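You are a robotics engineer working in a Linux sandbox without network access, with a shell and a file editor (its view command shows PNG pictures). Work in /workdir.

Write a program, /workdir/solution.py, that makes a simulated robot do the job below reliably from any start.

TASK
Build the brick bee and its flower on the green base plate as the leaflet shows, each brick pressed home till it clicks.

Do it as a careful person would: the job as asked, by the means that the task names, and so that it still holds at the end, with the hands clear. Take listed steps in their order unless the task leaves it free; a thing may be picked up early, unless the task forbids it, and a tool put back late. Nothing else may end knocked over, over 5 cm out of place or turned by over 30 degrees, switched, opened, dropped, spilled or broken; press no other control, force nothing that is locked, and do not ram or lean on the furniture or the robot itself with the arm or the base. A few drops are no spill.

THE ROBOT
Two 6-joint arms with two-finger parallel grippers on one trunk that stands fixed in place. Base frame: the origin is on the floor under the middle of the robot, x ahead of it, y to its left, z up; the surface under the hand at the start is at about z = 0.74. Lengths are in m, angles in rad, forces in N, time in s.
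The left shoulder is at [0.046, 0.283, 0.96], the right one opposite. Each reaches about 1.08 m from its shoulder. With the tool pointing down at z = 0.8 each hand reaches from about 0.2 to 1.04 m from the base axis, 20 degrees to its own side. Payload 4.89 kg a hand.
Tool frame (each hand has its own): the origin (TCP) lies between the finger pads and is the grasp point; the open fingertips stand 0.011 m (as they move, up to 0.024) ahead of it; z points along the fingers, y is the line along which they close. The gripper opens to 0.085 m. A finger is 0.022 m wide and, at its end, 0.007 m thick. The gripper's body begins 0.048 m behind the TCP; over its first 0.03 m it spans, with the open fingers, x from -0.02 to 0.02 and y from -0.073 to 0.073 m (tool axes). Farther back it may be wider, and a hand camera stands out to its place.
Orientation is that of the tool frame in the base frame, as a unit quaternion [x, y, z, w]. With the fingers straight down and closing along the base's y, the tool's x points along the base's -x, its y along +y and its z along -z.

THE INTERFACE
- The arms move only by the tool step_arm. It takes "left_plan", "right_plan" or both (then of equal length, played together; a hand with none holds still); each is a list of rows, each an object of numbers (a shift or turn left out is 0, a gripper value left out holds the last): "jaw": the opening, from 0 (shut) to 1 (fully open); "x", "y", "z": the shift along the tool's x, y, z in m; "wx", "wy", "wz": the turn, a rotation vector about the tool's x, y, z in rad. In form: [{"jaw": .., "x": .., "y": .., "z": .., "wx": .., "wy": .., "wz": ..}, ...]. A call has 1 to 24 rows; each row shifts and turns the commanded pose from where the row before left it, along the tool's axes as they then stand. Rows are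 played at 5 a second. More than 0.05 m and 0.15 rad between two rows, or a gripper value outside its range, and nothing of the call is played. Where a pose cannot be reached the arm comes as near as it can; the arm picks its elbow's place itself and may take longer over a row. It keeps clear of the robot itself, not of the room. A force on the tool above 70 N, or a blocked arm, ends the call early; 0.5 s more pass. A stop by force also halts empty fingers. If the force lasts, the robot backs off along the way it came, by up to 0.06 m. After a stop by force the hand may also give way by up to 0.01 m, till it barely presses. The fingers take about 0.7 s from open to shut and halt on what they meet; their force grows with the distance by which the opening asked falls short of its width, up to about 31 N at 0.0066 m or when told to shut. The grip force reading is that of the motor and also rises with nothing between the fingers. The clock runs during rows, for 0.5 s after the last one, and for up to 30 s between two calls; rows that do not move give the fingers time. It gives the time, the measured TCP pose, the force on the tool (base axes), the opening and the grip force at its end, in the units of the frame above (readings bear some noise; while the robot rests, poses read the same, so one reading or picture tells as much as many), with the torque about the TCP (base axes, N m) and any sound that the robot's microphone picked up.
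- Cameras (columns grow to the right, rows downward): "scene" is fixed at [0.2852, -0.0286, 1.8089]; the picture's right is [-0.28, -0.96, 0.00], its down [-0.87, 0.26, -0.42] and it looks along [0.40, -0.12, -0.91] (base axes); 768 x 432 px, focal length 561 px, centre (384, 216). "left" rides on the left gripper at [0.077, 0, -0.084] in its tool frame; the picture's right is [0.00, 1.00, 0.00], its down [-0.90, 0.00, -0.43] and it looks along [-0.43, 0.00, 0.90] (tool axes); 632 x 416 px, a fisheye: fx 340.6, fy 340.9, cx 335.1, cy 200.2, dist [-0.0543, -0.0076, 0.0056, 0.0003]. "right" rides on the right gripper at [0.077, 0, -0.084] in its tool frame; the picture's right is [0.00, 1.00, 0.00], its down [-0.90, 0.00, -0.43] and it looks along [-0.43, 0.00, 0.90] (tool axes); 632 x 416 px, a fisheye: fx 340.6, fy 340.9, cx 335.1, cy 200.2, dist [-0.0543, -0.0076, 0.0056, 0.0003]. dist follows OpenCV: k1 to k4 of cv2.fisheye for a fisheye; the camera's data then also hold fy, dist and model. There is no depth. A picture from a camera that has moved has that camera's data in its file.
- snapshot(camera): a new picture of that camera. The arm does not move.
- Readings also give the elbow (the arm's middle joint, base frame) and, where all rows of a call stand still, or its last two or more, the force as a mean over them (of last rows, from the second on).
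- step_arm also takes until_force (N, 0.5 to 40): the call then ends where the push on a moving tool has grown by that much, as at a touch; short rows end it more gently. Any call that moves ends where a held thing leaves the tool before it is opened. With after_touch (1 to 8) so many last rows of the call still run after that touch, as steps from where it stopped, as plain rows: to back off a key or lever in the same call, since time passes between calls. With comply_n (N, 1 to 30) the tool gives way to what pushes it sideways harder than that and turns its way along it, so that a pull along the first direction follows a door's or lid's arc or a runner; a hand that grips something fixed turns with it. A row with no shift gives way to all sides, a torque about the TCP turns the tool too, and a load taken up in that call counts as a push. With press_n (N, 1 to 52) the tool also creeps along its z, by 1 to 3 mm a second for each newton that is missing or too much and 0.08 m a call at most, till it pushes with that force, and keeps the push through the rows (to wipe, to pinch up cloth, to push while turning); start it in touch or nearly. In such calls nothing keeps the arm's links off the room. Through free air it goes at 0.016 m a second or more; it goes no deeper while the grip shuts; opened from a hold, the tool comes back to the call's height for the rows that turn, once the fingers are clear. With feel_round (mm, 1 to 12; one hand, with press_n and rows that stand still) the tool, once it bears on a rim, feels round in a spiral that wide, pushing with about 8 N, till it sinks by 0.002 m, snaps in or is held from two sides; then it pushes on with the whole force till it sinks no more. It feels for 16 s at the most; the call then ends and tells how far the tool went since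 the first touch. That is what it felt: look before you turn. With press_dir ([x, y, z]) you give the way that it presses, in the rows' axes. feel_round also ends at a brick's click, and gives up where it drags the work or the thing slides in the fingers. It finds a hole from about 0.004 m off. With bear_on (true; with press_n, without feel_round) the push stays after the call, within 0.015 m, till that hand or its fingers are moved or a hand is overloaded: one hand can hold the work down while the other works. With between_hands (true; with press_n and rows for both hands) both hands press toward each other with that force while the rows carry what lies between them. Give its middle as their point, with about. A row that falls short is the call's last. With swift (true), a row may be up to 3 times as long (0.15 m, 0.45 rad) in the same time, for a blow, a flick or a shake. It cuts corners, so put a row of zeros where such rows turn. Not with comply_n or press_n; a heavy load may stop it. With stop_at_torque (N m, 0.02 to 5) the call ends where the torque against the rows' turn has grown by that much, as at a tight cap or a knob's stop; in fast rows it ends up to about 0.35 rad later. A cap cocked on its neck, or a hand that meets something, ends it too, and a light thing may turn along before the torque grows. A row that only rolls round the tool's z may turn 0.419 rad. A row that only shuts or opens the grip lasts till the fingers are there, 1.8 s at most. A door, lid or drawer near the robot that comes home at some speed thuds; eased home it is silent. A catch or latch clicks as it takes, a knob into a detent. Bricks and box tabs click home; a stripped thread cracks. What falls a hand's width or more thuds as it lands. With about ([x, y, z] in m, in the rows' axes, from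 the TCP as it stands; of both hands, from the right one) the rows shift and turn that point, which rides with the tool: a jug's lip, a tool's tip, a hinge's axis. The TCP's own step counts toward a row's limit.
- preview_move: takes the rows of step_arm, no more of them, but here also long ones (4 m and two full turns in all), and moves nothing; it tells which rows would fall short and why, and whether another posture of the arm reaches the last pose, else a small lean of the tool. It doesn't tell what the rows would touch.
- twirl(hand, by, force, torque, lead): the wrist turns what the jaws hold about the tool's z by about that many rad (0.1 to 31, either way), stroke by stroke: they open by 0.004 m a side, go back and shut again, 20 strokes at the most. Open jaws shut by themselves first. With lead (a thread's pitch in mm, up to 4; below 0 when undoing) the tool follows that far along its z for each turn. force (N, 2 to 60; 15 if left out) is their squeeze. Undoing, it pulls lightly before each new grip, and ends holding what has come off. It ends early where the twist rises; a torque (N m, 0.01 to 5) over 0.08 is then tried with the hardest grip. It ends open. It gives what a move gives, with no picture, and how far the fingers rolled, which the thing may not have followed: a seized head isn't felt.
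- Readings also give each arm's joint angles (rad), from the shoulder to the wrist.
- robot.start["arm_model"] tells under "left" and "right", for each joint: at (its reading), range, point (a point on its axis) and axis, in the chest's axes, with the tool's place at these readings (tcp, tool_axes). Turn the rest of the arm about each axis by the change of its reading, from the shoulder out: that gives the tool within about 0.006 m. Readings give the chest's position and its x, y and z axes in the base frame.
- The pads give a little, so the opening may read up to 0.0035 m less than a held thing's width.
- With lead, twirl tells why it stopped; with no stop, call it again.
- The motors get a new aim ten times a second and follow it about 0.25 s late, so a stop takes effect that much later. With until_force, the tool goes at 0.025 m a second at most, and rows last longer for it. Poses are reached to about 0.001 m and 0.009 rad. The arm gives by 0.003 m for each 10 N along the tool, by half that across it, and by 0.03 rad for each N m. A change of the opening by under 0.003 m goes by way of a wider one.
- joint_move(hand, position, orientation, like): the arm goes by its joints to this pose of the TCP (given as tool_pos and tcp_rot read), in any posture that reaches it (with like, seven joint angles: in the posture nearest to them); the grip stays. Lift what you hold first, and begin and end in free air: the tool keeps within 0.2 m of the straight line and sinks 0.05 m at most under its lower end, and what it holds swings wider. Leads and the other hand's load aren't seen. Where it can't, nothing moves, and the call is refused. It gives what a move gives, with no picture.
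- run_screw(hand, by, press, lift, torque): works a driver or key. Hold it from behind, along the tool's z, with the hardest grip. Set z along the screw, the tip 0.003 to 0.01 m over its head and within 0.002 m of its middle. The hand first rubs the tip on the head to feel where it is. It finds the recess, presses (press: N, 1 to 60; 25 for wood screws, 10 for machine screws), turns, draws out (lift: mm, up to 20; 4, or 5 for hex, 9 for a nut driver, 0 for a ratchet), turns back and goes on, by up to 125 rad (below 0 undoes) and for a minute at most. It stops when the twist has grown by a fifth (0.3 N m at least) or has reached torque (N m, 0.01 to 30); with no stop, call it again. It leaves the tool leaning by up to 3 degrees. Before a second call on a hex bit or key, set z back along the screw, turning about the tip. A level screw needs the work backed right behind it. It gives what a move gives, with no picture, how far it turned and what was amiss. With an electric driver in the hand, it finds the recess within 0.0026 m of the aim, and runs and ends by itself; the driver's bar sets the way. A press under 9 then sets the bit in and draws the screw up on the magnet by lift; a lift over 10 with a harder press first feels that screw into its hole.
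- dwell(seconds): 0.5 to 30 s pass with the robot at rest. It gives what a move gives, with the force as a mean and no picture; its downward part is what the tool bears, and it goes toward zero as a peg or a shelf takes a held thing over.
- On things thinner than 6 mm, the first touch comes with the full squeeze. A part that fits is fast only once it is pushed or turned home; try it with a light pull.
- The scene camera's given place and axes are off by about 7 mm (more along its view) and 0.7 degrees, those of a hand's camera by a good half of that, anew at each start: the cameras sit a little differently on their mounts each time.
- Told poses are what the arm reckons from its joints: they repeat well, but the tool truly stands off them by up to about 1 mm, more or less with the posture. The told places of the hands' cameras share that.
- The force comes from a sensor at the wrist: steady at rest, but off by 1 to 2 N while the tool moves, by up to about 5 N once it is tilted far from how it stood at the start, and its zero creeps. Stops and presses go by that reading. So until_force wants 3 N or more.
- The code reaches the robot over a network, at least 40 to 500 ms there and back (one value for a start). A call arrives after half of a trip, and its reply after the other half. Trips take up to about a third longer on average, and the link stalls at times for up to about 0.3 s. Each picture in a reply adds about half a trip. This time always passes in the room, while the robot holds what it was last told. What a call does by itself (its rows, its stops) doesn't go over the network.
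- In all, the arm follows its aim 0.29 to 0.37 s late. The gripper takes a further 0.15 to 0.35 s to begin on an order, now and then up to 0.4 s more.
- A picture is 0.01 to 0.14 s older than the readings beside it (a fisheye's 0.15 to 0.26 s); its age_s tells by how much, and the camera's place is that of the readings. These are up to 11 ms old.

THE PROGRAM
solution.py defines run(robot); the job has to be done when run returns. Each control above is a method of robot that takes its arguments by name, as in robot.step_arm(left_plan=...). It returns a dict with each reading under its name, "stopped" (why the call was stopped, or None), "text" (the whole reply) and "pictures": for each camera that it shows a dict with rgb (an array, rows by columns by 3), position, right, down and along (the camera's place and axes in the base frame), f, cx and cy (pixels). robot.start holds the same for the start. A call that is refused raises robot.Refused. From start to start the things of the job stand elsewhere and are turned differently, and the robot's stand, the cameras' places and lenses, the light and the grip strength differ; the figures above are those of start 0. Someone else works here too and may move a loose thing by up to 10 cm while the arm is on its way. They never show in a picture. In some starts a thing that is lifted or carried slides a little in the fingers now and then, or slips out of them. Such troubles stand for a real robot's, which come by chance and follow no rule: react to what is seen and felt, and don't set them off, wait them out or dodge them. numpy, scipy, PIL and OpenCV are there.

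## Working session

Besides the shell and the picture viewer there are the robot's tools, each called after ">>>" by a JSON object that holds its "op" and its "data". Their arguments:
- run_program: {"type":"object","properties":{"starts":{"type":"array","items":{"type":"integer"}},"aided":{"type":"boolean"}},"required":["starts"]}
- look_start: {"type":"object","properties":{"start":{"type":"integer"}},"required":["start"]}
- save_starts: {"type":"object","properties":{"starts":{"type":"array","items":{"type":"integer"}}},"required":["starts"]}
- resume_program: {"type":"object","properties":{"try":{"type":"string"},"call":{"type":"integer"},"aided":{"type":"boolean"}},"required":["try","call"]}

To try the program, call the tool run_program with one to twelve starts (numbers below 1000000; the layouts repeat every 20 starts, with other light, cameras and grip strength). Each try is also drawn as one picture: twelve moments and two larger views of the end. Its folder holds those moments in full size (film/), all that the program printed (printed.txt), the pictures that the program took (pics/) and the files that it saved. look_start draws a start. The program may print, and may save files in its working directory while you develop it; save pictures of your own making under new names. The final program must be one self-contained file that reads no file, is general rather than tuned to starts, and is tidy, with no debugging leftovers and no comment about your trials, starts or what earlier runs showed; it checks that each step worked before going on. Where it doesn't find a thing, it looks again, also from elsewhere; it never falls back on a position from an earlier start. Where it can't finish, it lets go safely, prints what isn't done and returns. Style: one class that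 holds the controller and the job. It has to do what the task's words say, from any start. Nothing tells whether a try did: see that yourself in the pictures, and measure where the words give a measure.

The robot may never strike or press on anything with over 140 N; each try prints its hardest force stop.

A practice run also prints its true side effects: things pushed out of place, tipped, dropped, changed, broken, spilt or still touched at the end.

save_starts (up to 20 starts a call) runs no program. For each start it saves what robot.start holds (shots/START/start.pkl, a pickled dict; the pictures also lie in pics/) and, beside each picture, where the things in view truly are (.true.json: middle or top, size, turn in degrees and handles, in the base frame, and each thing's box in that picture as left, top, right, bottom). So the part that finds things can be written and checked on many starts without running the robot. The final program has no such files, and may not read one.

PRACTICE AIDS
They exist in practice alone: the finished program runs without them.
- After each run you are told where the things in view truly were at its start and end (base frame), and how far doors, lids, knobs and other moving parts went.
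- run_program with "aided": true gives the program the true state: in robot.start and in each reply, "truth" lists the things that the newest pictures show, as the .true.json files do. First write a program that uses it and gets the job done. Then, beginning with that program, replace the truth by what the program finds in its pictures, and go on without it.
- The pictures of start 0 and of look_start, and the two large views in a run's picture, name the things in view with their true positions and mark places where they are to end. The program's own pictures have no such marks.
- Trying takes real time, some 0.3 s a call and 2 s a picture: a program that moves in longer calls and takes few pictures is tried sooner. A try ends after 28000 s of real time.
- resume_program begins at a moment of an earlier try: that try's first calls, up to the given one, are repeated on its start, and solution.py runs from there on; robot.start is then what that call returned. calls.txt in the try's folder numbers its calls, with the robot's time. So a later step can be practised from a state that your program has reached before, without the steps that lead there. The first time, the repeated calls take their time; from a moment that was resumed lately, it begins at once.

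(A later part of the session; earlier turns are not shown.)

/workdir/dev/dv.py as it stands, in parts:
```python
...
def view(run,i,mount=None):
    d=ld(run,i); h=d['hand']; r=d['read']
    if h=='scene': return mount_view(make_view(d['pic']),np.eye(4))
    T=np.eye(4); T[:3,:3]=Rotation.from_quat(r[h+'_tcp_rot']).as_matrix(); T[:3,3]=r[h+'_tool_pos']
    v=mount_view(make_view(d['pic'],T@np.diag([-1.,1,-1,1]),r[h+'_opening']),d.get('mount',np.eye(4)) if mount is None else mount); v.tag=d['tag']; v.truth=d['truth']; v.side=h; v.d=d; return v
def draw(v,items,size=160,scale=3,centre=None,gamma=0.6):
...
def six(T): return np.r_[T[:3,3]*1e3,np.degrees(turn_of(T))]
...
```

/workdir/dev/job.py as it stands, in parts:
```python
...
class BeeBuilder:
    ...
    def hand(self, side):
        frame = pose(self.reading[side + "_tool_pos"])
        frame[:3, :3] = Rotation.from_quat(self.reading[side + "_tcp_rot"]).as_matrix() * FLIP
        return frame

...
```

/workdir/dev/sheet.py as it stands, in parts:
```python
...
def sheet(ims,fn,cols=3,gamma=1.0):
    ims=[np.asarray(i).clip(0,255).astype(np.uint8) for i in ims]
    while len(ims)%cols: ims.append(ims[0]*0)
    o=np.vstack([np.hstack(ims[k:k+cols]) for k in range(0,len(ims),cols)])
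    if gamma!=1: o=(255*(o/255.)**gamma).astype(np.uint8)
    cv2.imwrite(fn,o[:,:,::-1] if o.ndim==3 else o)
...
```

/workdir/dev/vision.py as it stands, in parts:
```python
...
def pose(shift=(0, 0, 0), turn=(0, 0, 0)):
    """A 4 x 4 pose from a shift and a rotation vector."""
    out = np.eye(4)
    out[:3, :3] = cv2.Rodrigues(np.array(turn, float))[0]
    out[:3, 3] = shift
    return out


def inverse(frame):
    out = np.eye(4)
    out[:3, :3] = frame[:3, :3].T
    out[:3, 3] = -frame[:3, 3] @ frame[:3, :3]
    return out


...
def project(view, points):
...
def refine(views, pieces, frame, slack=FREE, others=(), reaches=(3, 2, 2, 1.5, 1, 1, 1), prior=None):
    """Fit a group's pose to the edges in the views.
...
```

```bash
cd /workdir/dev; sed -n 420,622p job.py; cat debug.py; cat dv.py sheet.py lg.sh mk.sh
```

```text
        self.held.pose[1, 3] = 0
        self.shift(side, 0.035 * Z, stride=0.02)
        return self.holding() and self.sight_held(self.look(side))

    def holding(self):
        """Whether the piece is still between the fingers."""
        if self.held and self.opening(self.held.side) < self.held.width - 0.004:
            self.note("SLIPPED", self.hand(self.held.side))
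            self.held = None
        return self.held is not None

    def sight_held(self, view):
        """Measure how the piece sits in the fingers; tells whether it was seen."""
        held, pieces = self.held, [(self.held.shape, np.eye(4))]
        frame = view.hand @ held.pose
        fit = refine([view], pieces, frame, (0.001, 0.001, 0.0003, 0.004, 0.004, 0.03))
        slid = refine([view], pieces, fit.pose, (0.002, 0.002, 0.002, 0.05, 0.05, 0.05))
        if slid.quality < 0.5:
            frames = [view.hand @ pose(drop * Z) @ held.pose @ pose(turn=pitch * Y)
                      for drop in np.arange(-0.008, 0.007, 0.002) for pitch in np.arange(-0.21, 0.22, 0.07)]
            wide = search(view, pieces, frames, 0.008, keep=5, slack=(0.002, 0.002, 0.002, 0.01, 0.05, 0.05))
            slid = max(slid, wide, key=lambda other: other.merit)
        self.note("held q", fit.quality, inverse(frame) @ fit.pose, "free", slid.quality, inverse(frame) @ slid.pose,
                  "SLID" * bool(slid.quality > fit.quality + 0.05))
        if slid.quality > fit.quality + 0.05:
            fit = slid
        if fit.quality > 0.3:
            held.pose = inverse(view.hand) @ fit.pose
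        return fit.quality > 0.3

    def release(self):
        side = self.held.side
        self.jaws(side, self.opening(side) + ROOM)
        self.held = None
        self.move(side, self.hand(side) @ pose(0.026 * Z), stride=0.015)

    def set_down(self):
        """Put the held piece on a free place on the mat that both hands reach."""
        held, side = self.held, self.held.side
        free = self.table.mat & (self.heights(0.002) <= TABLE)
        room = cv2.distanceTransform(free.astype(np.uint8), cv2.DIST_L2, 5)[::4, ::4].ravel() * CELL
        places = GRID[::4, ::4].reshape(-1, 2)
        cost = 0.03 * np.linalg.norm(places - self.hand(side)[:2, 3], axis=1) - room.clip(0, 0.08)
        frames = (pose((*xy, self.level), yaw_of(held.pose) * Z) for xy in places[cost.argsort()])
        frame = next(at for at in frames if all(self.reaches(s, at, 0.03) for s in SIDES))
        self.travel(side, pose(0.006 * Z) @ frame @ inverse(held.pose))
        self.touch(side, 0.012)
        if self.holding():
            self.release()
            self.locate(held.spot, frame)

    # Building

    def sight_model(self, view):
        """Measure where the model stands; tells whether it was seen about where it was."""
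        options = dict(slack=(0.005, 0.005, 0.001, 0.0005, 0.0005, 0.1),
                       others=[(self.held.shape, view.hand @ self.held.pose)] if self.held else [])
        fit = search(view, self.built, [self.base], 0.005, **options)
        if fit.quality < 0.6:
            frames = [self.base @ pose(turn=yaw * Z) for yaw in np.arange(-0.1, 0.11, 0.02)]
            fit = count_studs(view, self.built, search(view, self.built, frames, 0.01, **options), **options)
        self.note("model q", fit.quality, inverse(self.base) @ fit.pose)
        if fit.quality > 0.4:
            self.base = pose(fit.pose[:3, 3], yaw_of(fit.pose) * Z)
        return fit.quality > 0.4

    def sight_both(self):
        """Measure the held piece and the model in one picture; tells whether both were seen."""
        if not self.holding():
            return False
        view = self.look(self.held.side)
        return self.sight_held(view) and self.sight_model(view)

    def seat(self, side, forces, wiggle):
        """Press with these forces in turn until a click is heard, then ease off."""
        zero = self.reading[side + "_contact_force"][2]
        self.clicked = False
        self.touch(side, 0.01)
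        presses = [(force, [STILL] * 8) for force in forces]
        if wiggle:
            presses += [(5, WIGGLE), (forces[-1] + 4, [STILL] * 10)]
        for force, rows in presses:
            if not self.clicked:
                self.press(side, zero + force, rows)
        self.press(side, zero + 2, [STILL] * 6)
        return self.clicked

    def place(self, at):
        """Set the held piece on its studs and press it home; tells whether it clicked."""
        side, held = self.held.side, self.held
        beside = [other for shape, other in self.built if top_of(shape, other) > at[2, 3] + PLATE]
        aside = min((at[:3, 3] - other[:3, 3] for other in beside), key=np.linalg.norm, default=0 * Z) * (X + Y)
        aside *= 0.002 / max(np.linalg.norm(aside), 1e-6)

        def goal(height, shift=0):
            return self.base @ pose(shift + (STUD_H + height) * Z) @ at @ inverse(held.pose)

        self.travel(side, goal(0.025, aside))
        if not self.sight_both():
            return False
        self.move(side, goal(0.021, aside), goal(0.003, aside), stride=0.005, until_force=6)
        for _ in range(3):
            if not self.sight_both():
                return False
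            self.trim(side, goal(0.002), held.pose[:3, 3])
            self.note("OFF", inverse(self.base @ at) @ self.hand(side) @ held.pose)
            self.save()
            if self.seat(side, PUSHES[min(SHAPES[held.shape][0], 4)], wiggle=True):
                self.release()
                return True
            if not self.sight_both():
                return False
            frame = self.hand(side) @ held.pose
            self.note("NO CLICK", inverse(self.base @ at) @ frame)
            if distance(frame, self.base @ at) < 0.0028:
                self.release()
                if self.thumb(side, held.shape, at):
                    return True
                self.locate(held.spot, frame)
                return False
            self.move(side, goal(0.003))
        return False

    def thumb(self, side, shape, at):
        """Press a piece that sits on its studs home with the shut fingertips."""
        solid = geometry(shape)
        above = self.hand(side)
        above[:3, 3] = apply(self.base @ at, np.r_[solid.posts[:solid.studs, :2].mean(0), solid.height])
        self.move(side, pose((STUD_H + tip_reach(0) + 0.006) * Z) @ above, opening=0)
        return self.seat(side, (36, 50), wiggle=False)

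    def prepare(self):
        views = self.survey()
        plate = self.read_survey(views)
        self.base = pose((*plate.xy, TABLE + 0.006), plate.yaw * Z)
        for side in sorted(SIDES, key=lambda side: -self.posture(side, self.base)[1]):
            self.calibrate(side)
        self.read_survey(views)
        self.base = max((self.base @ turn for turn in symmetries("base plate")), key=self.spare_reach)

    def spare_reach(self, base):
        """The reach that is left at the farthest piece, with the base plate at a pose."""
        return min(max(self.posture(side, pose(0.04 * Z) @ base @ at)[1] for side in SIDES) for _, _, at in PLAN)

    def draw_near(self):
        """Slide the base plate a little nearer if the hands would not reach every piece."""
        if self.spare_reach(self.base) > 0.011:
            return
        loose = cv2.dilate(np.any([spot.patch for spot in self.spots], axis=0).astype(np.uint8), disc(0.03))

        def cost(way):
            base = pose(way) @ self.base
            crowding = loose[footprint("base plate", base)].mean()
            return 10 * max(0, 0.018 - self.spare_reach(base)) + 0.3 * crowding + np.linalg.norm(way)

        way = min((length * np.array([np.cos(angle), np.sin(angle), 0]) for length in (0.01, 0.02, 0.03)
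                   for angle in np.radians(np.arange(90, 271, 15))), key=cost)
        shape, at = max(self.built, key=lambda piece: top_of(*piece))
        top = pose(np.r_[(self.base @ at)[:2, 3], top_of(shape, self.base @ at) + tip_reach(0) + 0.006],
                   (wrap(4 * yaw_of(self.base)) / 4) * Z)
        side = max(SIDES, key=lambda s: self.posture(s, top)[1])
        self.note("DRAW", way * 1e3)
        self.use(side)
        self.travel(side, top, 0.001)
        self.touch(side, 0.012)
        self.press(side, 8)
        self.shift(side, way, stride=0.003, press_n=8)
        self.press(side, 2, [STILL] * 4)
        self.base = pose(way) @ self.base
        self.sight_model(self.look_at(side, self.base[:3, 3], 0, 0.19))

    def add(self, colour, shape, at):
        """One go at bringing a piece to its place; tells whether it is home."""
        self.draw_near()
        spot = self.find(colour, shape)
        grasp = self.choose_grasp(spot, self.base @ at)
        picked = self.pick(spot, grasp)
        if picked and grasp.direct and self.place(at):
            return True
        if self.holding():
            self.set_down()
        if not picked or grasp.direct:
            self.note("TROUBLE")
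            spot.shape = None
            self.resurvey()
        return False

    def build(self):
        if self.base is None:
            self.prepare()
        for colour, shape, at in PLAN[len(self.built) - 1:]:
            self.note("=====", len(self.built), colour, shape)
            self.save()
            if not any(self.add(colour, shape, at) for _ in range(4)):
                raise RuntimeError(f"the {colour} {shape} does not go on")
            self.built.append((shape, at))
        print("done")
        for side in SIDES:
            self.park(side)


def run(robot):
    BeeBuilder(robot).build()
import os
os.environ['OPENBLAS_NUM_THREADS']='1'
import sys, pickle, time, traceback
import numpy as np, cv2
cv2.setNumThreads(1)
import bee
from bee import *
def fmt(w):
    if isinstance(w,np.ndarray):
        if w.shape==(4,4):
            y=yaw_of(w); return '<%.2f %.2f %.2f | %.1f %.1f %.1f>'%(*(w[:3,3]*1e3),*np.degrees(turn_of(w@pose(turn=-y*Z))[:2]),np.degrees(y))
        return '['+' '.join('%.2f'%x for x in w.ravel())+']'
    if isinstance(w,(float,np.floating)): return '%.4g'%w
    return str(w)
class Proxy:
    def __init__(s,robot,log):
        s.r=robot; s.start=robot.start; s.Refused=robot.Refused; s.log=log; s.n=0; s.pic=None
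    def __getattr__(s,name):
        def f(**k):
            r=getattr(s.r,name)(**k); s.n+=1
            if name=='snapshot': s.pic=r
            else:
                h='left' if 'left_plan' in k or k.get('hand')=='left' else 'right'
                o={a:b for a,b in k.items() if 'plan' not in a}
                ex={a[:60]:b for a,b in r.items() if not a.startswith(('left_','right_','chest','stopped')) and 'allow' not in a and a not in('t','text','pictures','truth')}
                print('   #%d t%.1f %s n%d'%(s.n,r['t'],h[0],len(k.get(h+'_plan',[]))),r[h+'_tool_pos'],'F',r[h+'_contact_force'],'o',r[h+'_opening'],o or '',(r['stopped'] or '')[:110],ex or '',file=s.log)
            return r
        return f
STATE=('arms','mounts','level','base','table','spots','built','held')
class Debug(BeeBuilder):
    def __init__(s,robot,state=None):
        s.log=open('log.txt','w',buffering=1); s.k=0
        if state:
            st=pickle.load(open(state,'rb')); s.measure_arm=lambda side: None
        super().__init__(Proxy(robot,s.log))
        if state:
            del s.measure_arm
            s.__dict__.update(st)
    def note(s,*w): print(*map(fmt,w),file=s.log)
    def save(s):
        pickle.dump({k:v for k,v in s.__dict__.items() if k not in('robot','log','k')},open('state%d.pkl'%s.robot.n,'wb')); s.note('STATE',s.robot.n,'cpu',time.process_time())
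    def look(s,camera):
        v=super().look(camera); r=s.robot.pic
        pickle.dump(dict(pic=r['pictures'][camera],hand=camera,tag='',truth=r.get('truth'),mount=s.mounts[camera],base=s.base,built=list(s.built),level=s.level,held=(s.held.shape,s.held.pose) if s.held else None,read={k:v for k,v in s.reading.items() if k not in('pictures','truth')}),open('snap%03d.pkl'%s.k,'wb'))
        s.note('   #%d snap'%s.robot.n,s.k); s.k+=1
        return v
from sheet import *
import vision as V
from vision import *
import time
np.set_printoptions(precision=2,suppress=True,linewidth=170)
def view(run,i,mount=None):
    d=ld(run,i); h=d['hand']; r=d['read']
    if h=='scene': return mount_view(make_view(d['pic']),np.eye(4))
    T=np.eye(4); T[:3,:3]=Rotation.from_quat(r[h+'_tcp_rot']).as_matrix(); T[:3,3]=r[h+'_tool_pos']
    v=mount_view(make_view(d['pic'],T@np.diag([-1.,1,-1,1]),r[h+'_opening']),d.get('mount',np.eye(4)) if mount is None else mount); v.tag=d['tag']; v.truth=d['truth']; v.side=h; v.d=d; return v
def draw(v,items,size=160,scale=3,centre=None,gamma=0.6):
    px=[project(v,moved(f,visible_edges(v,p,f,o))[:,:3]) for p,f,o in items]
    c=np.round(px[0].mean(0) if centre is None else centre)
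    M=np.array([[scale,0,-(c[0]-size/2)*scale],[0,scale,-(c[1]-size/2)*scale]],float)
    im=cv2.warpAffine(v.rgb,M,(int(size*scale),)*2,flags=cv2.INTER_CUBIC).clip(0,255)
    im=(255*(im/255)**gamma).astype(np.uint8)
    for k,P in enumerate(px):
        for q in P@M[:,:2].T+M[:,2]:
            cv2.circle(im,(int(q[0]*16),int(q[1]*16)),10,[(255,0,0),(0,255,255)][k%2],-1,cv2.LINE_AA,4)
    return im
def six(T): return np.r_[T[:3,3]*1e3,np.degrees(turn_of(T))]
I=np.eye(4)

COL={'yellow':(255,200,0),'black':(0,0,255),'white':(255,255,255),'brown':(255,60,20),'pink':(255,100,255),'light green':(150,255,0),'green':(0,255,160)}
def spotmap(v,spots):
    P=np.dstack([GRID,np.full(GRID.shape[:2],0.755)])
    im=sample(v.rgb,project(v,P)).astype(np.uint8)
    for s in spots:
        c=(s.xy-GRID[0,0])/CELL
        b=cv2.boxPoints(((c[0],c[1]),tuple(s.size/CELL),np.degrees(s.yaw)))[:,::-1]
        cv2.polylines(im,[b.round().astype(np.int32)],True,COL[s.colour],1)
    return im[::-1,::-1]
import cv2, numpy as np, pickle, sys, glob
def sheet(ims,fn,cols=3,gamma=1.0):
    ims=[np.asarray(i).clip(0,255).astype(np.uint8) for i in ims]
    while len(ims)%cols: ims.append(ims[0]*0)
    o=np.vstack([np.hstack(ims[k:k+cols]) for k in range(0,len(ims),cols)])
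    if gamma!=1: o=(255*(o/255.)**gamma).astype(np.uint8)
    cv2.imwrite(fn,o[:,:,::-1] if o.ndim==3 else o)
def rundir(run):
    return glob.glob(f'/workdir/runs/{run:03d}_*')[0] if isinstance(run,int) else f'/workdir/runs/{run[0]:03d}_start{run[1]}'
def ld(run,i):
    return pickle.load(open(rundir(run)+f'/snap{i:03d}.pkl','rb'))
#!/bin/bash
# summary of a run's logs
R=${1:-$(ls /workdir/runs | tail -1 | cut -c1-3)}; for d in /workdir/runs/${R}_*; do echo "--- $(basename $d) $(grep -c '^=====' $d/log.txt) $(tail -1 $d/printed.txt | cut -c1-100)"; awk '/^=====/{st=$2} /SLID|SLIP|NO CLICK|TROUBLE|DRAW|WARN/{print st": "$0} /n22 .*press_n/{print st": wiggle"}' $d/log.txt | cut -c1-170; done
#!/bin/bash
cd /workdir/dev; (cat vision.py; echo; echo; cat job.py) > bee.py
```

```bash
cd /workdir; ls runs | tail -12; ls runs/014_start2 | head -20; cat dev/t7.py; cat dev/t3.py
```

```text
009_start3
009_start7
009_start9
010_start2
011_start2
011_start4
011_start5
011_start6
012_start5
014_start2
014_start4
014_start6
calls.txt
film
film.png
log.txt
pics
printed.txt
snap000.pkl
snap001.pkl
snap002.pkl
snap003.pkl
snap004.pkl
snap005.pkl
snap006.pkl
snap007.pkl
snap008.pkl
snap009.pkl
snap010.pkl
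snap011.pkl
snap012.pkl
snap013.pkl
from dv import *
import re, bee
def cases(run):
    L=open(rundir(run)+'/log.txt').read().splitlines(); last=None; click=False
    for l in L:
        m=re.search(r'snap (\d+)',l)
        if m: last=int(m.group(1))
        if l.startswith('OFF') and 'click' in l: click=True
        if l.startswith('OFF seen') and click: click=False; yield last
        if l.startswith('NO CLICK') and abs(float(l.split('<')[1].split()[2]))<1.5: yield last
for run in ((10,2),(11,6),(14,2),(14,4),(14,6)):
    for i in cases(run):
        v=view(run,i); d=v.d; sh,p=d['held']; built=d['built']; at=bee.PLAN[len(built)-1][2]
        if run==(11,6) and len(built)>2: continue
        m=refine([v],built,d['base'],(0.005,0.005,0.001,0.0005,0.0005,0.1),[(sh,v.hand@p)])
        mf=refine([v],built,m.pose,FREE,[(sh,v.hand@p)])
        true=m.pose@at; R=v.hand[:3,:3]
        free=refine([v],[(sh,I)],true,(0.003,0.003,0.003,0.001,0.001,0.05))
        con=refine([v],[(sh,I)],true,(0.003,0.003,0.00001,0.0001,0.0001,0.05))
        f=lambda T:(T[:3,3]-true[:3,3])@R*1e3
        print(run,i,sh,'q %.2f %.2f'%(m.quality,con.quality),'told',f(v.hand@p),'level',f(free.pose),'zfix',f(con.pose),'modelfree',f(mf.pose@at),np.degrees(turn_of(mf.pose@inverse(m.pose)))@R)
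from dv import *
import json
S=[0,1,3,7,9,11,13,14,15,18]
im=np.full((900,900,3),60,np.uint8)
col=dict(yellow=(255,200,0),black=(0,0,0),white=(255,255,255),brown=(160,70,20),pink=(255,100,200),light=(150,255,0),green=(0,160,60),mat=(80,160,255),wood=(255,0,0))
for g in np.arange(-2,1.1,.5):
    cv2.line(im,(int(600+g*300),0),(int(600+g*300),900),(90,90,90));cv2.line(im,(0,int(600+g*300)),(900,int(600+g*300)),(90,90,90))
    cv2.putText(im,str(g),(int(600+g*300),890),0,.5,(255,255,255));cv2.putText(im,str(g),(0,int(600+g*300)),0,.5,(255,255,255))
for s in S:
    T=json.load(open(f'../shots/{s}/pics/000_scene.true.json'))['things']
    b=np.array(T[0]['centre'])
    ys=[t['centre'][1] for t in T]
    for i in list(range(0,12))+list(range(13,25))+[26]:
        d=ld((9,s),i)
        v=view((9,s),i) if i<26 else make_view(d['pic'])
        items=[(t['name'].split()[0],np.array(t['centre'])) for t in T]+[('mat',b+[0,0.1,0]),('wood',np.array([b[0],min(ys)-0.1,.74]))]
        for n,c in items:
            P=c+np.array([[x,y,0.004] for x in np.linspace(-.008,.008,7) for y in np.linspace(-.008,.008,7)])
            px=project(v,P)
            e=v.pose[:3,3]-c
            if not in_picture(v,px).all() or behind_fingers(v,P).any() or (i<26 and np.hypot(*e[:2])>e[2]): continue
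            r,g,bb=np.median(sample(v.rgb,px[None])[0],0)+6
            cv2.circle(im,(int(600+300*np.log(r/g)),int(600+300*np.log(bb/g))),2,col[n],-1)
sheet([im],'../tmp/a.png',1)
```

```bash
cd /workdir/dev; ./lg.sh 014; for s in 4 6; do grep '^examine' ../runs/014_start$s/log.txt | awk '{print}' | cut -c1-150 | head -22; done; grep '^held q' ../runs/014_start6/log.txt | tail -24 | cut -c1-150
```

```text
--- 014_start2 5 the black 2x8 plate does not go on
1: held q 0.5998 <0.95 0.08 0.05 | 0.1 0.0 -0.7> free 0.6964 <0.97 0.98 0.58 | 3.1 -0.3 -0.7> SLID
1: wiggle
1: held q 0.3918 <0.45 -0.16 0.03 | -0.0 0.0 0.2> free 0.7467 <-0.65 0.32 3.36 | -0.5 -0.3 0.2> SLID
1: NO CLICK <0.64 0.26 -0.50 | -0.5 -0.6 0.0>
5: SLIPPED <656.70 265.90 814.60 | 1.1 -0.1 13.0>
5: TROUBLE
5: TROUBLE
5: TROUBLE
5: TROUBLE
--- 014_start4 20 done
1: DRAW [-21.21 21.21 0.00]
1: DRAW [-14.14 14.14 0.00]
2: DRAW [-10.00 17.32 0.00]
7: wiggle
7: NO CLICK <-1.14 -0.02 -0.43 | 0.1 -0.2 -0.0>
9: wiggle
9: NO CLICK <-0.83 -0.17 -0.28 | 0.2 0.4 0.4>
11: wiggle
14: TROUBLE
16: wiggle
17: wiggle
17: NO CLICK <-0.68 -0.46 -0.06 | -0.2 0.1 0.4>
18: wiggle
19: wiggle
20: wiggle
--- 014_start6 20 no black 1x1 round brick is to be found
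2: held q 0.1126 <-0.13 0.17 0.09 | 0.0 0.0 -0.5> free 0.5992 <1.22 -0.24 -2.46 | 0.2 -0.4 0.2> SLID
3: held q 0.5182 <-1.11 0.33 -0.02 | -0.0 -0.0 -1.5> free 0.6033 <-1.71 0.04 -0.75 | -1.2 -0.5 -3.1> SLID
7: wiggle
8: wiggle
9: held q 0.4767 <0.57 0.40 -0.18 | 0.0 0.0 0.1> free 0.5339 <-0.11 0.38 -1.76 | -0.1 -0.7 -0.2> SLID
10: wiggle
11: wiggle
13: wiggle
16: wiggle
17: wiggle
18: held q 0.5425 <0.36 0.28 -0.04 | -0.0 -0.1 0.1> free 0.66 <0.47 -0.58 0.67 | -1.9 -1.4 -1.2> SLID
18: wiggle
19: held q 0.3341 <-0.53 -0.17 0.05 | 0.0 -0.0 -0.0> free 0.4037 <-4.56 0.35 -8.03 | -0.0 -4.8 -0.0> SLID
19: wiggle
19: NO CLICK <-0.80 0.19 -4.93 | -0.2 0.3 -0.1>
19: wiggle
19: NO CLICK <0.64 -0.11 -4.68 | 0.1 -0.1 0.4>
19: held q 0.459 <-0.18 -0.03 0.01 | 0.0 0.0 0.0> free 0.5339 <3.41 -0.47 5.92 | -0.0 3.5 0.0> SLID
19: wiggle
19: NO CLICK <-0.03 -0.20 0.93 | -0.3 0.3 -0.1>
19: TROUBLE
19: held q 0.4751 <-0.42 0.09 0.02 | 0.0 -0.0 -0.0> free 0.5372 <-2.21 0.30 -3.25 | 0.2 -0.3 -0.0> SLID
19: wiggle
examine black [72.27 42.21] -> black 2x4 brick 0.6066 389.6 <704.61 -330.62 748.64 | 0.2 -0.2 107.3> [('2x2 brick', 140)]
examine black [79.82 44.04] -> black 2x4 brick 0.7207 487.8 <874.89 359.40 749.48 | 0.8 -0.6 117.3> [('2x2 brick', 190)]
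examine light green [37.78 35.99] -> light green round brick 0.7744 272.5 <632.46 -97.16 748.86 | 0.2 -0.7 35.2> [('2x2 brick', 209)]
examine pink [34.00 30.00] -> pink round brick 0.7076 242.9 <736.43 -488.95 739.97 | 0.3 -0.4 75.4> [('2x2 brick', 168)]
examine black [131.28 36.01] -> black 2x8 plate 0.7482 909.5 <865.96 147.92 749.07 | 0.4 0.2 37.4> [('2x6 plate', 641)]
examine yellow [34.17 33.62] -> yellow 2x2 plate 0.7709 287.7 <678.20 92.01 749.32 | 1.3 -1.4 56.4> [('2x2 brick', 185)]
examine yellow [38.00 36.00] -> yellow 2x2 brick 0.7958 338 <641.13 -19.16 750.20 | 0.0 -0.8 11.9> [('round brick', 226)]
examine black [37.78 34.20] -> black 2x2 plate 0.6388 226.8 <586.39 -211.31 739.48 | 0.2 -1.7 59.7> [('sloped brick', 54)]
examine black [44.00 42.00] -> black 2x2 brick 0.7056 291 <687.40 -166.97 749.06 | 0.5 -0.8 80.5> [('round brick', 194)]
examine yellow [42.00 38.00] -> yellow 2x2 brick 0.7599 318.7 <586.00 -16.88 739.62 | 0.1 -0.8 79.4> [('2x4 brick', 240)]
examine brown [36.00 32.00] -> brown 2x2 brick 0.711 293.2 <591.14 175.88 739.65 | 0.6 -0.5 0.0> [('round brick', 191)]
examine yellow [40.00 38.00] -> yellow 2x2 brick 0.6994 287.7 <867.04 -317.83 748.81 | 0.1 -0.4 -1.4> [('2x4 brick', 210)]
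examine yellow [42.25 41.35] -> yellow sloped brick 0.662 208.4 <656.80 -406.05 749.15 | -0.5 -0.1 168.7> [('2x2 brick', 165)]
examine black [46.00 40.00] -> black 2x2 brick 0.738 308.4 <640.80 158.04 748.50 | 0.4 -0.6 81.9> [('sloped brick', 202)]
examine brown [36.15 33.62] -> brown 2x2 brick 0.5987 225 <692.12 -87.06 748.56 | -0.1 -0.1 22.2> [('2x4 brick', 149)]
examine white [91.89 34.21] -> white 2x6 plate 0.7837 707.5 <696.79 455.02 740.60 | 0.1 0.2 145.6> [('2x8 plate', 613)]
examine white [92.34 33.30] -> white 2x6 plate 0.7558 678.8 <697.20 457.03 740.00 | 0.2 -0.3 151.5> [('2x8 plate', 561)]
examine white [96.78 31.95] -> white 2x6 plate 0.7584 724.9 <843.88 -246.89 748.76 | -0.1 -0.1 177.0> [('2x8 plate', 580)]
examine brown [38.24 34.30] -> brown sloped brick 0.7634 232.2 <701.54 286.20 749.44 | 0.6 -0.6 -154.9> [('2x2 brick', 187)]
examine black [20.00 18.00] -> black 1x1 round brick 0.705 104.7 <619.33 437.25 739.37 | -0.1 -1.0 -0.0> [('sloped brick', 32)]
examine black [24.00 22.00] -> black 1x1 round brick 0.7502 114.3 <774.28 237.40 748.15 | 1.2 -1.1 -0.0> [('round brick', 34)]
examine black [77.71 40.40] -> black 2x4 brick 0.6831 454.7 <587.07 148.60 748.29 | 0.3 -0.3 77.2> [('2x6 plate', 72)]
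examine black [44.00 40.00] -> black 2x2 brick 0.6146 244 <773.41 -275.28 748.64 | -0.2 -0.4 9.5> [('sloped brick', 143)]
examine black [46.00 44.00] -> black 2x2 brick 0.5627 216.9 <762.77 446.02 748.28 | 0.6 -0.6 6.0> [('sloped brick', 159)]
examine black [72.16 40.04] -> black 2x4 brick 0.6207 380.4 <507.99 -352.79 748.03 | 0.3 -13.8 134.8> [('2x2 brick', 154)]
examine light green [38.00 32.00] -> light green round brick 0.7031 237.7 <503.97 -249.64 744.65 | 1.8 -17.8 6.8> [('2x2 brick', 153)]
examine pink [38.00 36.00] -> pink round brick 0.715 245.6 <766.91 -187.02 748.48 | -0.1 -0.5 65.9> [('2x2 brick', 175)]
examine black [132.55 36.32] -> black 2x8 plate 0.6843 809.8 <781.78 302.93 748.58 | 0.8 0.1 7.3> [('2x6 plate', 534)]
examine yellow [36.88 36.88] -> yellow 2x2 brick 0.7567 301.2 <729.15 -352.06 748.65 | -0.3 -0.5 30.7> [('round brick', 196)]
examine yellow [34.00 32.00] -> yellow 2x2 plate 0.7395 283.9 <541.46 45.60 748.69 | -0.4 -0.2 -4.8> [('2x2 brick', 184)]
examine yellow [38.05 33.62] -> yellow sloped brick 0.6766 222.2 <549.54 -55.10 749.79 | 0.4 -1.6 18.0> [('2x2 brick', 134)]
examine yellow [41.35 35.99] -> yellow 2x2 brick 0.732 290.8 <804.66 -17.21 748.70 | -0.3 -0.6 24.2> [('2x4 brick', 200)]
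examine brown [36.00 34.00] -> brown 2x2 brick 0.641 257.8 <617.28 -336.56 748.63 | 0.2 -0.4 5.1> [('2x4 brick', 172)]
examine yellow [42.25 36.88] -> yellow 2x2 brick 0.7608 305.1 <677.12 426.41 748.29 | 0.5 -0.4 63.0> [('round brick', 220)]
examine brown [36.00 36.00] -> brown 2x2 brick 0.7077 291.5 <751.25 196.40 748.79 | 0.8 -0.9 1.3> [('2x4 brick', 200)]
examine white [97.29 34.12] -> white 2x6 plate 0.7543 698.2 <707.64 -160.93 748.86 | 0.2 -0.5 98.0> [('2x8 plate', 586)]
examine white [98.72 34.24] -> white 2x6 plate 0.7415 682.3 <680.43 318.28 748.88 | 0.1 -0.0 81.9> [('2x8 plate', 569)]
examine black [38.68 32.99] -> black 2x2 plate 0.6266 219.3 <513.57 104.96 748.85 | 1.7 -26.5 72.6> [('2x2 brick', 154)]
examine brown [36.00 34.00] -> brown sloped brick 0.6428 208 <816.38 205.08 749.73 | 1.5 -1.5 12.3> [('2x2 brick', 128)]
examine black [21.68 21.68] -> black 1x1 round brick 0.6508 94.65 <608.58 63.50 748.48 | 0.2 -1.5 0.0> [('sloped brick', 44)]
examine black [20.38 17.56] -> black 1x1 round brick 0.6714 98.48 <592.77 473.53 740.13 | 0.7 -0.3 -0.0> [('sloped brick', 29)]
examine black [20.00 18.00] -> pink 2x2 brick 0.2593 51.22 <723.30 99.85 750.55 | 1.8 -22.3 2.2> [('sloped brick', 45)]
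examine black [26.00 22.00] -> black sloped brick 0.2799 52.66 <611.73 64.92 746.73 | 0.6 -28.2 91.1> [('2x2 brick', 52)]
held q 0.7616 <-0.27 0.06 -0.09 | 0.0 -0.1 0.1> free 0.7622 <-0.29 0.08 -0.14 | 0.1 -0.1 0.1> 
held q 0.6997 <-0.26 -0.05 -0.10 | 0.0 -0.0 -0.2> free 0.6989 <-0.30 -0.02 -0.17 | 0.2 -0.0 -0.2> 
held q 0.7078 <-0.66 0.38 0.13 | -0.0 0.0 0.0> free 0.7085 <-0.64 0.32 0.19 | -0.4 0.0 0.0> 
held q 0.7183 <-0.22 -0.02 0.08 | -0.0 0.0 0.0> free 0.7185 <-0.19 -0.05 0.13 | -0.1 -0.0 0.1> 
held q 0.4948 <-0.90 0.02 -0.11 | -0.0 -0.0 -0.2> free 0.5095 <-1.76 0.11 -1.34 | 0.3 0.4 -0.5> 
held q 0.5239 <0.38 -0.44 -0.17 | 0.0 -0.0 -0.0> free 0.5405 <-0.48 -0.28 -1.83 | 0.7 -0.1 -0.3> 
held q 0.4552 <0.13 -0.03 -0.13 | -0.0 -0.0 -0.3> free 0.47 <-1.79 0.12 -3.02 | 0.1 1.1 -0.1> 
held q 0.6725 <-0.66 0.19 0.01 | -0.0 0.0 0.0> free 0.6795 <-0.97 0.00 -0.26 | -1.0 0.7 0.7> 
held q 0.5601 <-0.79 -0.64 0.05 | 0.0 0.0 -0.1> free 0.5581 <-0.86 -0.65 0.03 | 0.3 0.3 -0.1> 
held q 0.528 <0.24 0.11 -0.04 | -0.0 0.0 -0.1> free 0.5307 <-0.06 0.08 -0.47 | -0.3 0.7 -0.2> 
held q 0.5991 <-0.48 -0.04 -0.02 | -0.0 0.0 1.0> free 0.6055 <-0.30 -0.19 -0.52 | -0.4 0.4 0.9> 
held q 0.5167 <-0.32 0.13 -0.00 | -0.0 0.0 -0.3> free 0.5295 <-1.03 -0.47 0.49 | -1.2 0.8 -1.4> 
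held q 0.5425 <0.36 0.28 -0.04 | -0.0 -0.1 0.1> free 0.66 <0.47 -0.58 0.67 | -1.9 -1.4 -1.2> SLID
held q 0.3341 <-0.53 -0.17 0.05 | 0.0 -0.0 -0.0> free 0.4037 <-4.56 0.35 -8.03 | -0.0 -4.8 -0.0> SLID
held q 0.4426 <0.33 -0.05 -0.01 | 0.0 0.0 0.0> free 0.4887 <2.96 -0.14 4.11 | 0.0 2.0 0.0> 
held q 0.5197 <0.00 -0.11 0.01 | 0.0 0.0 0.0> free 0.5285 <0.57 0.12 1.12 | 0.8 0.5 -0.0> 
held q 0.4285 <-0.03 0.47 0.01 | -0.0 -0.0 0.0> free 0.4708 <2.72 0.46 4.76 | -0.0 3.0 0.0> 
held q 0.4486 <0.22 0.03 0.00 | 0.0 -0.0 0.0> free 0.4579 <0.78 0.26 1.06 | 0.9 0.3 -0.0> 
held q 0.4468 <-0.03 0.05 0.00 | -0.0 0.0 -0.0> free 0.4967 <2.24 0.07 4.15 | 0.0 2.7 -0.0> 
held q 0.459 <-0.18 -0.03 0.01 | 0.0 0.0 0.0> free 0.5339 <3.41 -0.47 5.92 | -0.0 3.5 0.0> SLID
held q 0.4669 <-0.05 0.22 0.00 | 0.0 0.0 0.0> free 0.4758 <-0.14 0.42 0.03 | 0.5 0.4 0.0> 
held q 0.4751 <-0.42 0.09 0.02 | 0.0 -0.0 -0.0> free 0.5372 <-2.21 0.30 -3.25 | 0.2 -0.3 -0.0> SLID
held q 0.4687 <-0.39 -0.23 0.01 | -0.0 -0.0 -0.0> free 0.4836 <-1.34 -0.27 -1.89 | -0.1 -1.6 -0.0> 
held q 0.5347 <0.21 0.39 -0.01 | 0.0 -0.0 0.0> free 0.5514 <0.36 0.67 -0.05 | 0.8 -0.6 0.0> 
```

```bash
cd /workdir/dev; awk '/^===== 19/{f=1} f' ../runs/014_start6/log.txt | cut -c1-190 | head -70
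```

```text
===== 19 black 1x1 round brick
STATE 469 cpu 88.49
   #470 t966.7 l n12 [0.6, 0.0599, 0.8554] F [1.6, 1.2, 0.1] o 0.0851   
   #471 snap 131
   #472 t970.5 l n12 [0.6111, 0.0632, 0.8281] F [1.2, 1.7, 0.6] o 0.0851   
   #473 snap 132
examine black [21.68 21.68] -> black 1x1 round brick 0.6508 94.65 <608.58 63.50 748.48 | 0.2 -1.5 0.0> [('sloped brick', 44)]
   #474 t974.5 l n5 [0.607, 0.0632, 0.8071] F [0.9, 1.7, -0.3] o 0.0224   
   #475 snap 133
pick left True [7, 23] q 0.453 moved <-0.14 -0.01 -0.01 | 0.0 0.0 -0.0>
   #476 t977.6 l n9 [0.6083, 0.0635, 0.7832] F [0.7, 2.0, 0.7] o 0.0224 {'until_force': 6}  
   #477 t979.1 l n3 [0.6082, 0.0632, 0.7812] F [1.4, 1.5, 0.9] o 0.0224   
   #478 t980.7 l n1 [0.6082, 0.0632, 0.7812] F [1.3, 2.4, 1.4] o 0.0157   
gripped 0.0157 0.0157 <-0.19 -0.15 -32.73 | -0.2 -0.3 179.9>
   #479 t982.4 l n4 [0.6079, 0.0633, 0.8158] F [0.6, 1.7, 1.1] o 0.0157   
   #480 snap 134
held q 0.3341 <-0.53 -0.17 0.05 | 0.0 -0.0 -0.0> free 0.4037 <-4.56 0.35 -8.03 | -0.0 -4.8 -0.0> SLID
   #481 t985.8 l n10 [0.6609, 0.0558, 0.9089] F [0.0, 1.8, 0.5] o 0.0157   
   #482 snap 135
held q 0.4426 <0.33 -0.05 -0.01 | 0.0 0.0 0.0> free 0.4887 <2.96 -0.14 4.11 | 0.0 2.0 0.0> 
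model q 0.5796 <-0.16 -0.06 0.09 | 0.0 0.0 0.0>
   #483 t989.6 l n8 [0.6607, 0.0551, 0.8864] F [0.2, 1.9, 0.4] o 0.0157 {'until_force': 6}  
   #484 snap 136
held q 0.5197 <0.00 -0.11 0.01 | 0.0 0.0 0.0> free 0.5285 <0.57 0.12 1.12 | 0.8 0.5 -0.0> 
model q 0.5952 <0.24 -0.05 -0.11 | 0.0 0.0 0.2>
   #485 t992.3 l n3 [0.6618, 0.0553, 0.8853] F [0.9, 1.6, 1.0] o 0.0157   
OFF <-0.57 0.10 6.15 | 0.2 -0.0 -0.4>
STATE 485 cpu 92.47
   #486 t994.4 l n6 [0.662, 0.0551, 0.8755] F [0.7, 2.7, 0.8] o 0.0157 {'until_force': 3}  
   #487 t996.9 l n8 [0.6619, 0.0547, 0.8745] F [-2.1, 2.7, 13.7] o 0.0157 {'press_n': 13.0, 'press_dir': [0.078, 0.0007, 0.997]}  
   #488 t1002.2 l n22 [0.6617, 0.0551, 0.8745] F [-1.1, 1.4, 5.6] o 0.0157 {'press_n': 6.0, 'press_dir': [0.086, -0.0071, 0.9963]}  
   #489 t1005.2 l n10 [0.6618, 0.055, 0.8743] F [-3.6, 3.4, 17.3] o 0.0157 {'press_n': 17.0, 'press_dir': [0.082, -0.0052, 0.9966]}  
   #490 t1007.3 l n6 [0.6619, 0.055, 0.8744] F [-0.6, 1.9, 3.1] o 0.0157 {'press_n': 3.0, 'press_dir': [0.088, -0.0071, 0.9961]}  
   #491 snap 137
held q 0.4285 <-0.03 0.47 0.01 | -0.0 -0.0 0.0> free 0.4708 <2.72 0.46 4.76 | -0.0 3.0 0.0> 
model q 0.6106 <-0.38 -0.08 0.23 | 0.0 0.0 -0.2>
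NO CLICK <-0.80 0.19 -4.93 | -0.2 0.3 -0.1>
   #492 t1009.4 l n3 [0.6615, 0.0556, 0.8857] F [1.0, 2.2, 0.4] o 0.0157   
   #493 snap 138
held q 0.4486 <0.22 0.03 0.00 | 0.0 -0.0 0.0> free 0.4579 <0.78 0.26 1.06 | 0.9 0.3 -0.0> 
model q 0.5837 <0.16 -0.06 -0.14 | 0.0 0.0 0.1>
OFF <0.25 -0.20 6.44 | -0.1 -0.3 0.3>
STATE 493 cpu 93.61
   #494 t1012.7 l n6 [0.6615, 0.0555, 0.8754] F [1.2, 2.4, 0.5] o 0.0157 {'until_force': 3}  
   #495 t1015.2 l n8 [0.6618, 0.0554, 0.8744] F [-1.8, 4.0, 11.5] o 0.0157 {'press_n': 12.4, 'press_dir': [0.074, -0.005, 0.9972]}  
   #496 t1020.5 l n22 [0.6612, 0.0545, 0.8743] F [-0.3, 1.6, 5.1] o 0.0157 {'press_n': 5.4, 'press_dir': [0.076, -0.0029, 0.9971]}  
   #497 t1023.5 l n10 [0.6613, 0.0546, 0.8742] F [-0.8, 1.6, 16.2] o 0.0157 {'press_n': 16.4, 'press_dir': [0.076, -0.0009, 0.9971]}  
   #498 t1025.6 l n6 [0.6614, 0.0555, 0.8743] F [2.3, 1.3, 1.3] o 0.0157 {'press_n': 2.4, 'press_dir': [0.082, -0.0009, 0.9966]}  
   #499 snap 139
held q 0.4468 <-0.03 0.05 0.00 | -0.0 0.0 -0.0> free 0.4967 <2.24 0.07 4.15 | 0.0 2.7 -0.0> 
model q 0.5819 <-0.23 -0.39 -0.26 | 0.0 0.0 -0.0>
NO CLICK <0.64 -0.11 -4.68 | 0.1 -0.1 0.4>
   #500 t1028.3 l n3 [0.6621, 0.0556, 0.8862] F [0.8, 2.5, 0.2] o 0.0157   
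   #501 snap 140
held q 0.459 <-0.18 -0.03 0.01 | 0.0 0.0 0.0> free 0.5339 <3.41 -0.47 5.92 | -0.0 3.5 0.0> SLID
model q 0.6091 <0.31 0.24 0.23 | 0.1 0.0 0.0>
   #502 t1030.4 l n3 [0.667, 0.0554, 0.8801] F [1.1, 2.2, 0.8] o 0.0157   
OFF <0.12 -0.19 6.67 | -0.2 0.2 -0.2>
STATE 502 cpu 94.78
   #503 t1032.2 l n6 [0.6674, 0.0553, 0.8744] F [0.9, 1.5, 0.6] o 0.0157 {'until_force': 3} stopped in row 5 (left hand): the force on the tool changed by as much as was asked; the commanded
   #504 t1034.7 l n8 [0.6676, 0.0551, 0.8743] F [-1.5, 3.6, 12.9] o 0.0157 {'press_n': 12.8, 'press_dir': [0.0201, -0.0058, 0.9998]}  
   #505 t1040.0 l n22 [0.6674, 0.0549, 0.8743] F [-1.8, 2.0, 6.5] o 0.0157 {'press_n': 5.8, 'press_dir': [0.022, -0.0058, 0.9997]}  
   #506 t1043.0 l n10 [0.6675, 0.0548, 0.8742] F [-2.3, 3.8, 17.2] o 0.0157 {'press_n': 16.8, 'press_dir': [0.0201, -0.0058, 0.9998]}  
   #507 t1045.1 l n6 [0.6675, 0.0554, 0.8743] F [0.3, 1.5, 3.5] o 0.0157 {'press_n': 2.8, 'press_dir': [0.0241, -0.0058, 0.9997]}  
   #508 snap 141
held q 0.4669 <-0.05 0.22 0.00 | 0.0 0.0 0.0> free 0.4758 <-0.14 0.42 0.03 | 0.5 0.4 0.0> 
model q 0.6127 <-0.17 -0.46 -0.06 | 0.0 0.0 -0.0>
NO CLICK <-0.03 -0.20 0.93 | -0.3 0.3 -0.1>
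   #509 t1047.2 l n1 [0.6675, 0.0552, 0.8733] F [0.6, 2.1, 1.1] o 0.0224   
   #510 t1048.9 l n4 [0.6672, 0.0555, 0.8997] F [0.7, 2.2, 0.6] o 0.0224   
```

```bash
cd /workdir/dev; cat > t8.py <<'E'
from dv import *
ims=[]
for run,i in (((14,6),133),((14,6),134),((14,6),135),((14,6),141)):
    v=view(run,i); d=v.d
    p=pose((-0.0005,0,-0.0327)) if i!=133 else pose((-0.0005,0,-0.0587))
    f=refine([v],[('1x1 round brick',I)],v.hand@p,(0.001,0.001,0.0003,0.004,0.004,0.03))
    print(f.quality,six(inverse(v.hand)@f.pose))
    c=project(v,f.pose[:3,3]+0.01*Z)
    ims+=[draw(v,[],120,3.5,c),draw(v,[([('1x1 round brick',I)],f.pose,())],120,3.5,c)]
sheet(ims[::2]+ims[1::2],'../tmp/a.png',4)
E
python3 t8.py
```

```text
0.4554271168127575 [  0.     0.26 -58.68  -0.     0.    -0.  ]
0.33882211945593543 [  0.23   0.24 -32.64  -0.02   0.03   0.  ]
0.42248702867825194 [ -0.12  -0.07 -32.72   0.     0.    -0.  ]
0.43757124815720483 [ -0.    -0.35 -32.68  -0.     0.01   0.  ]
```

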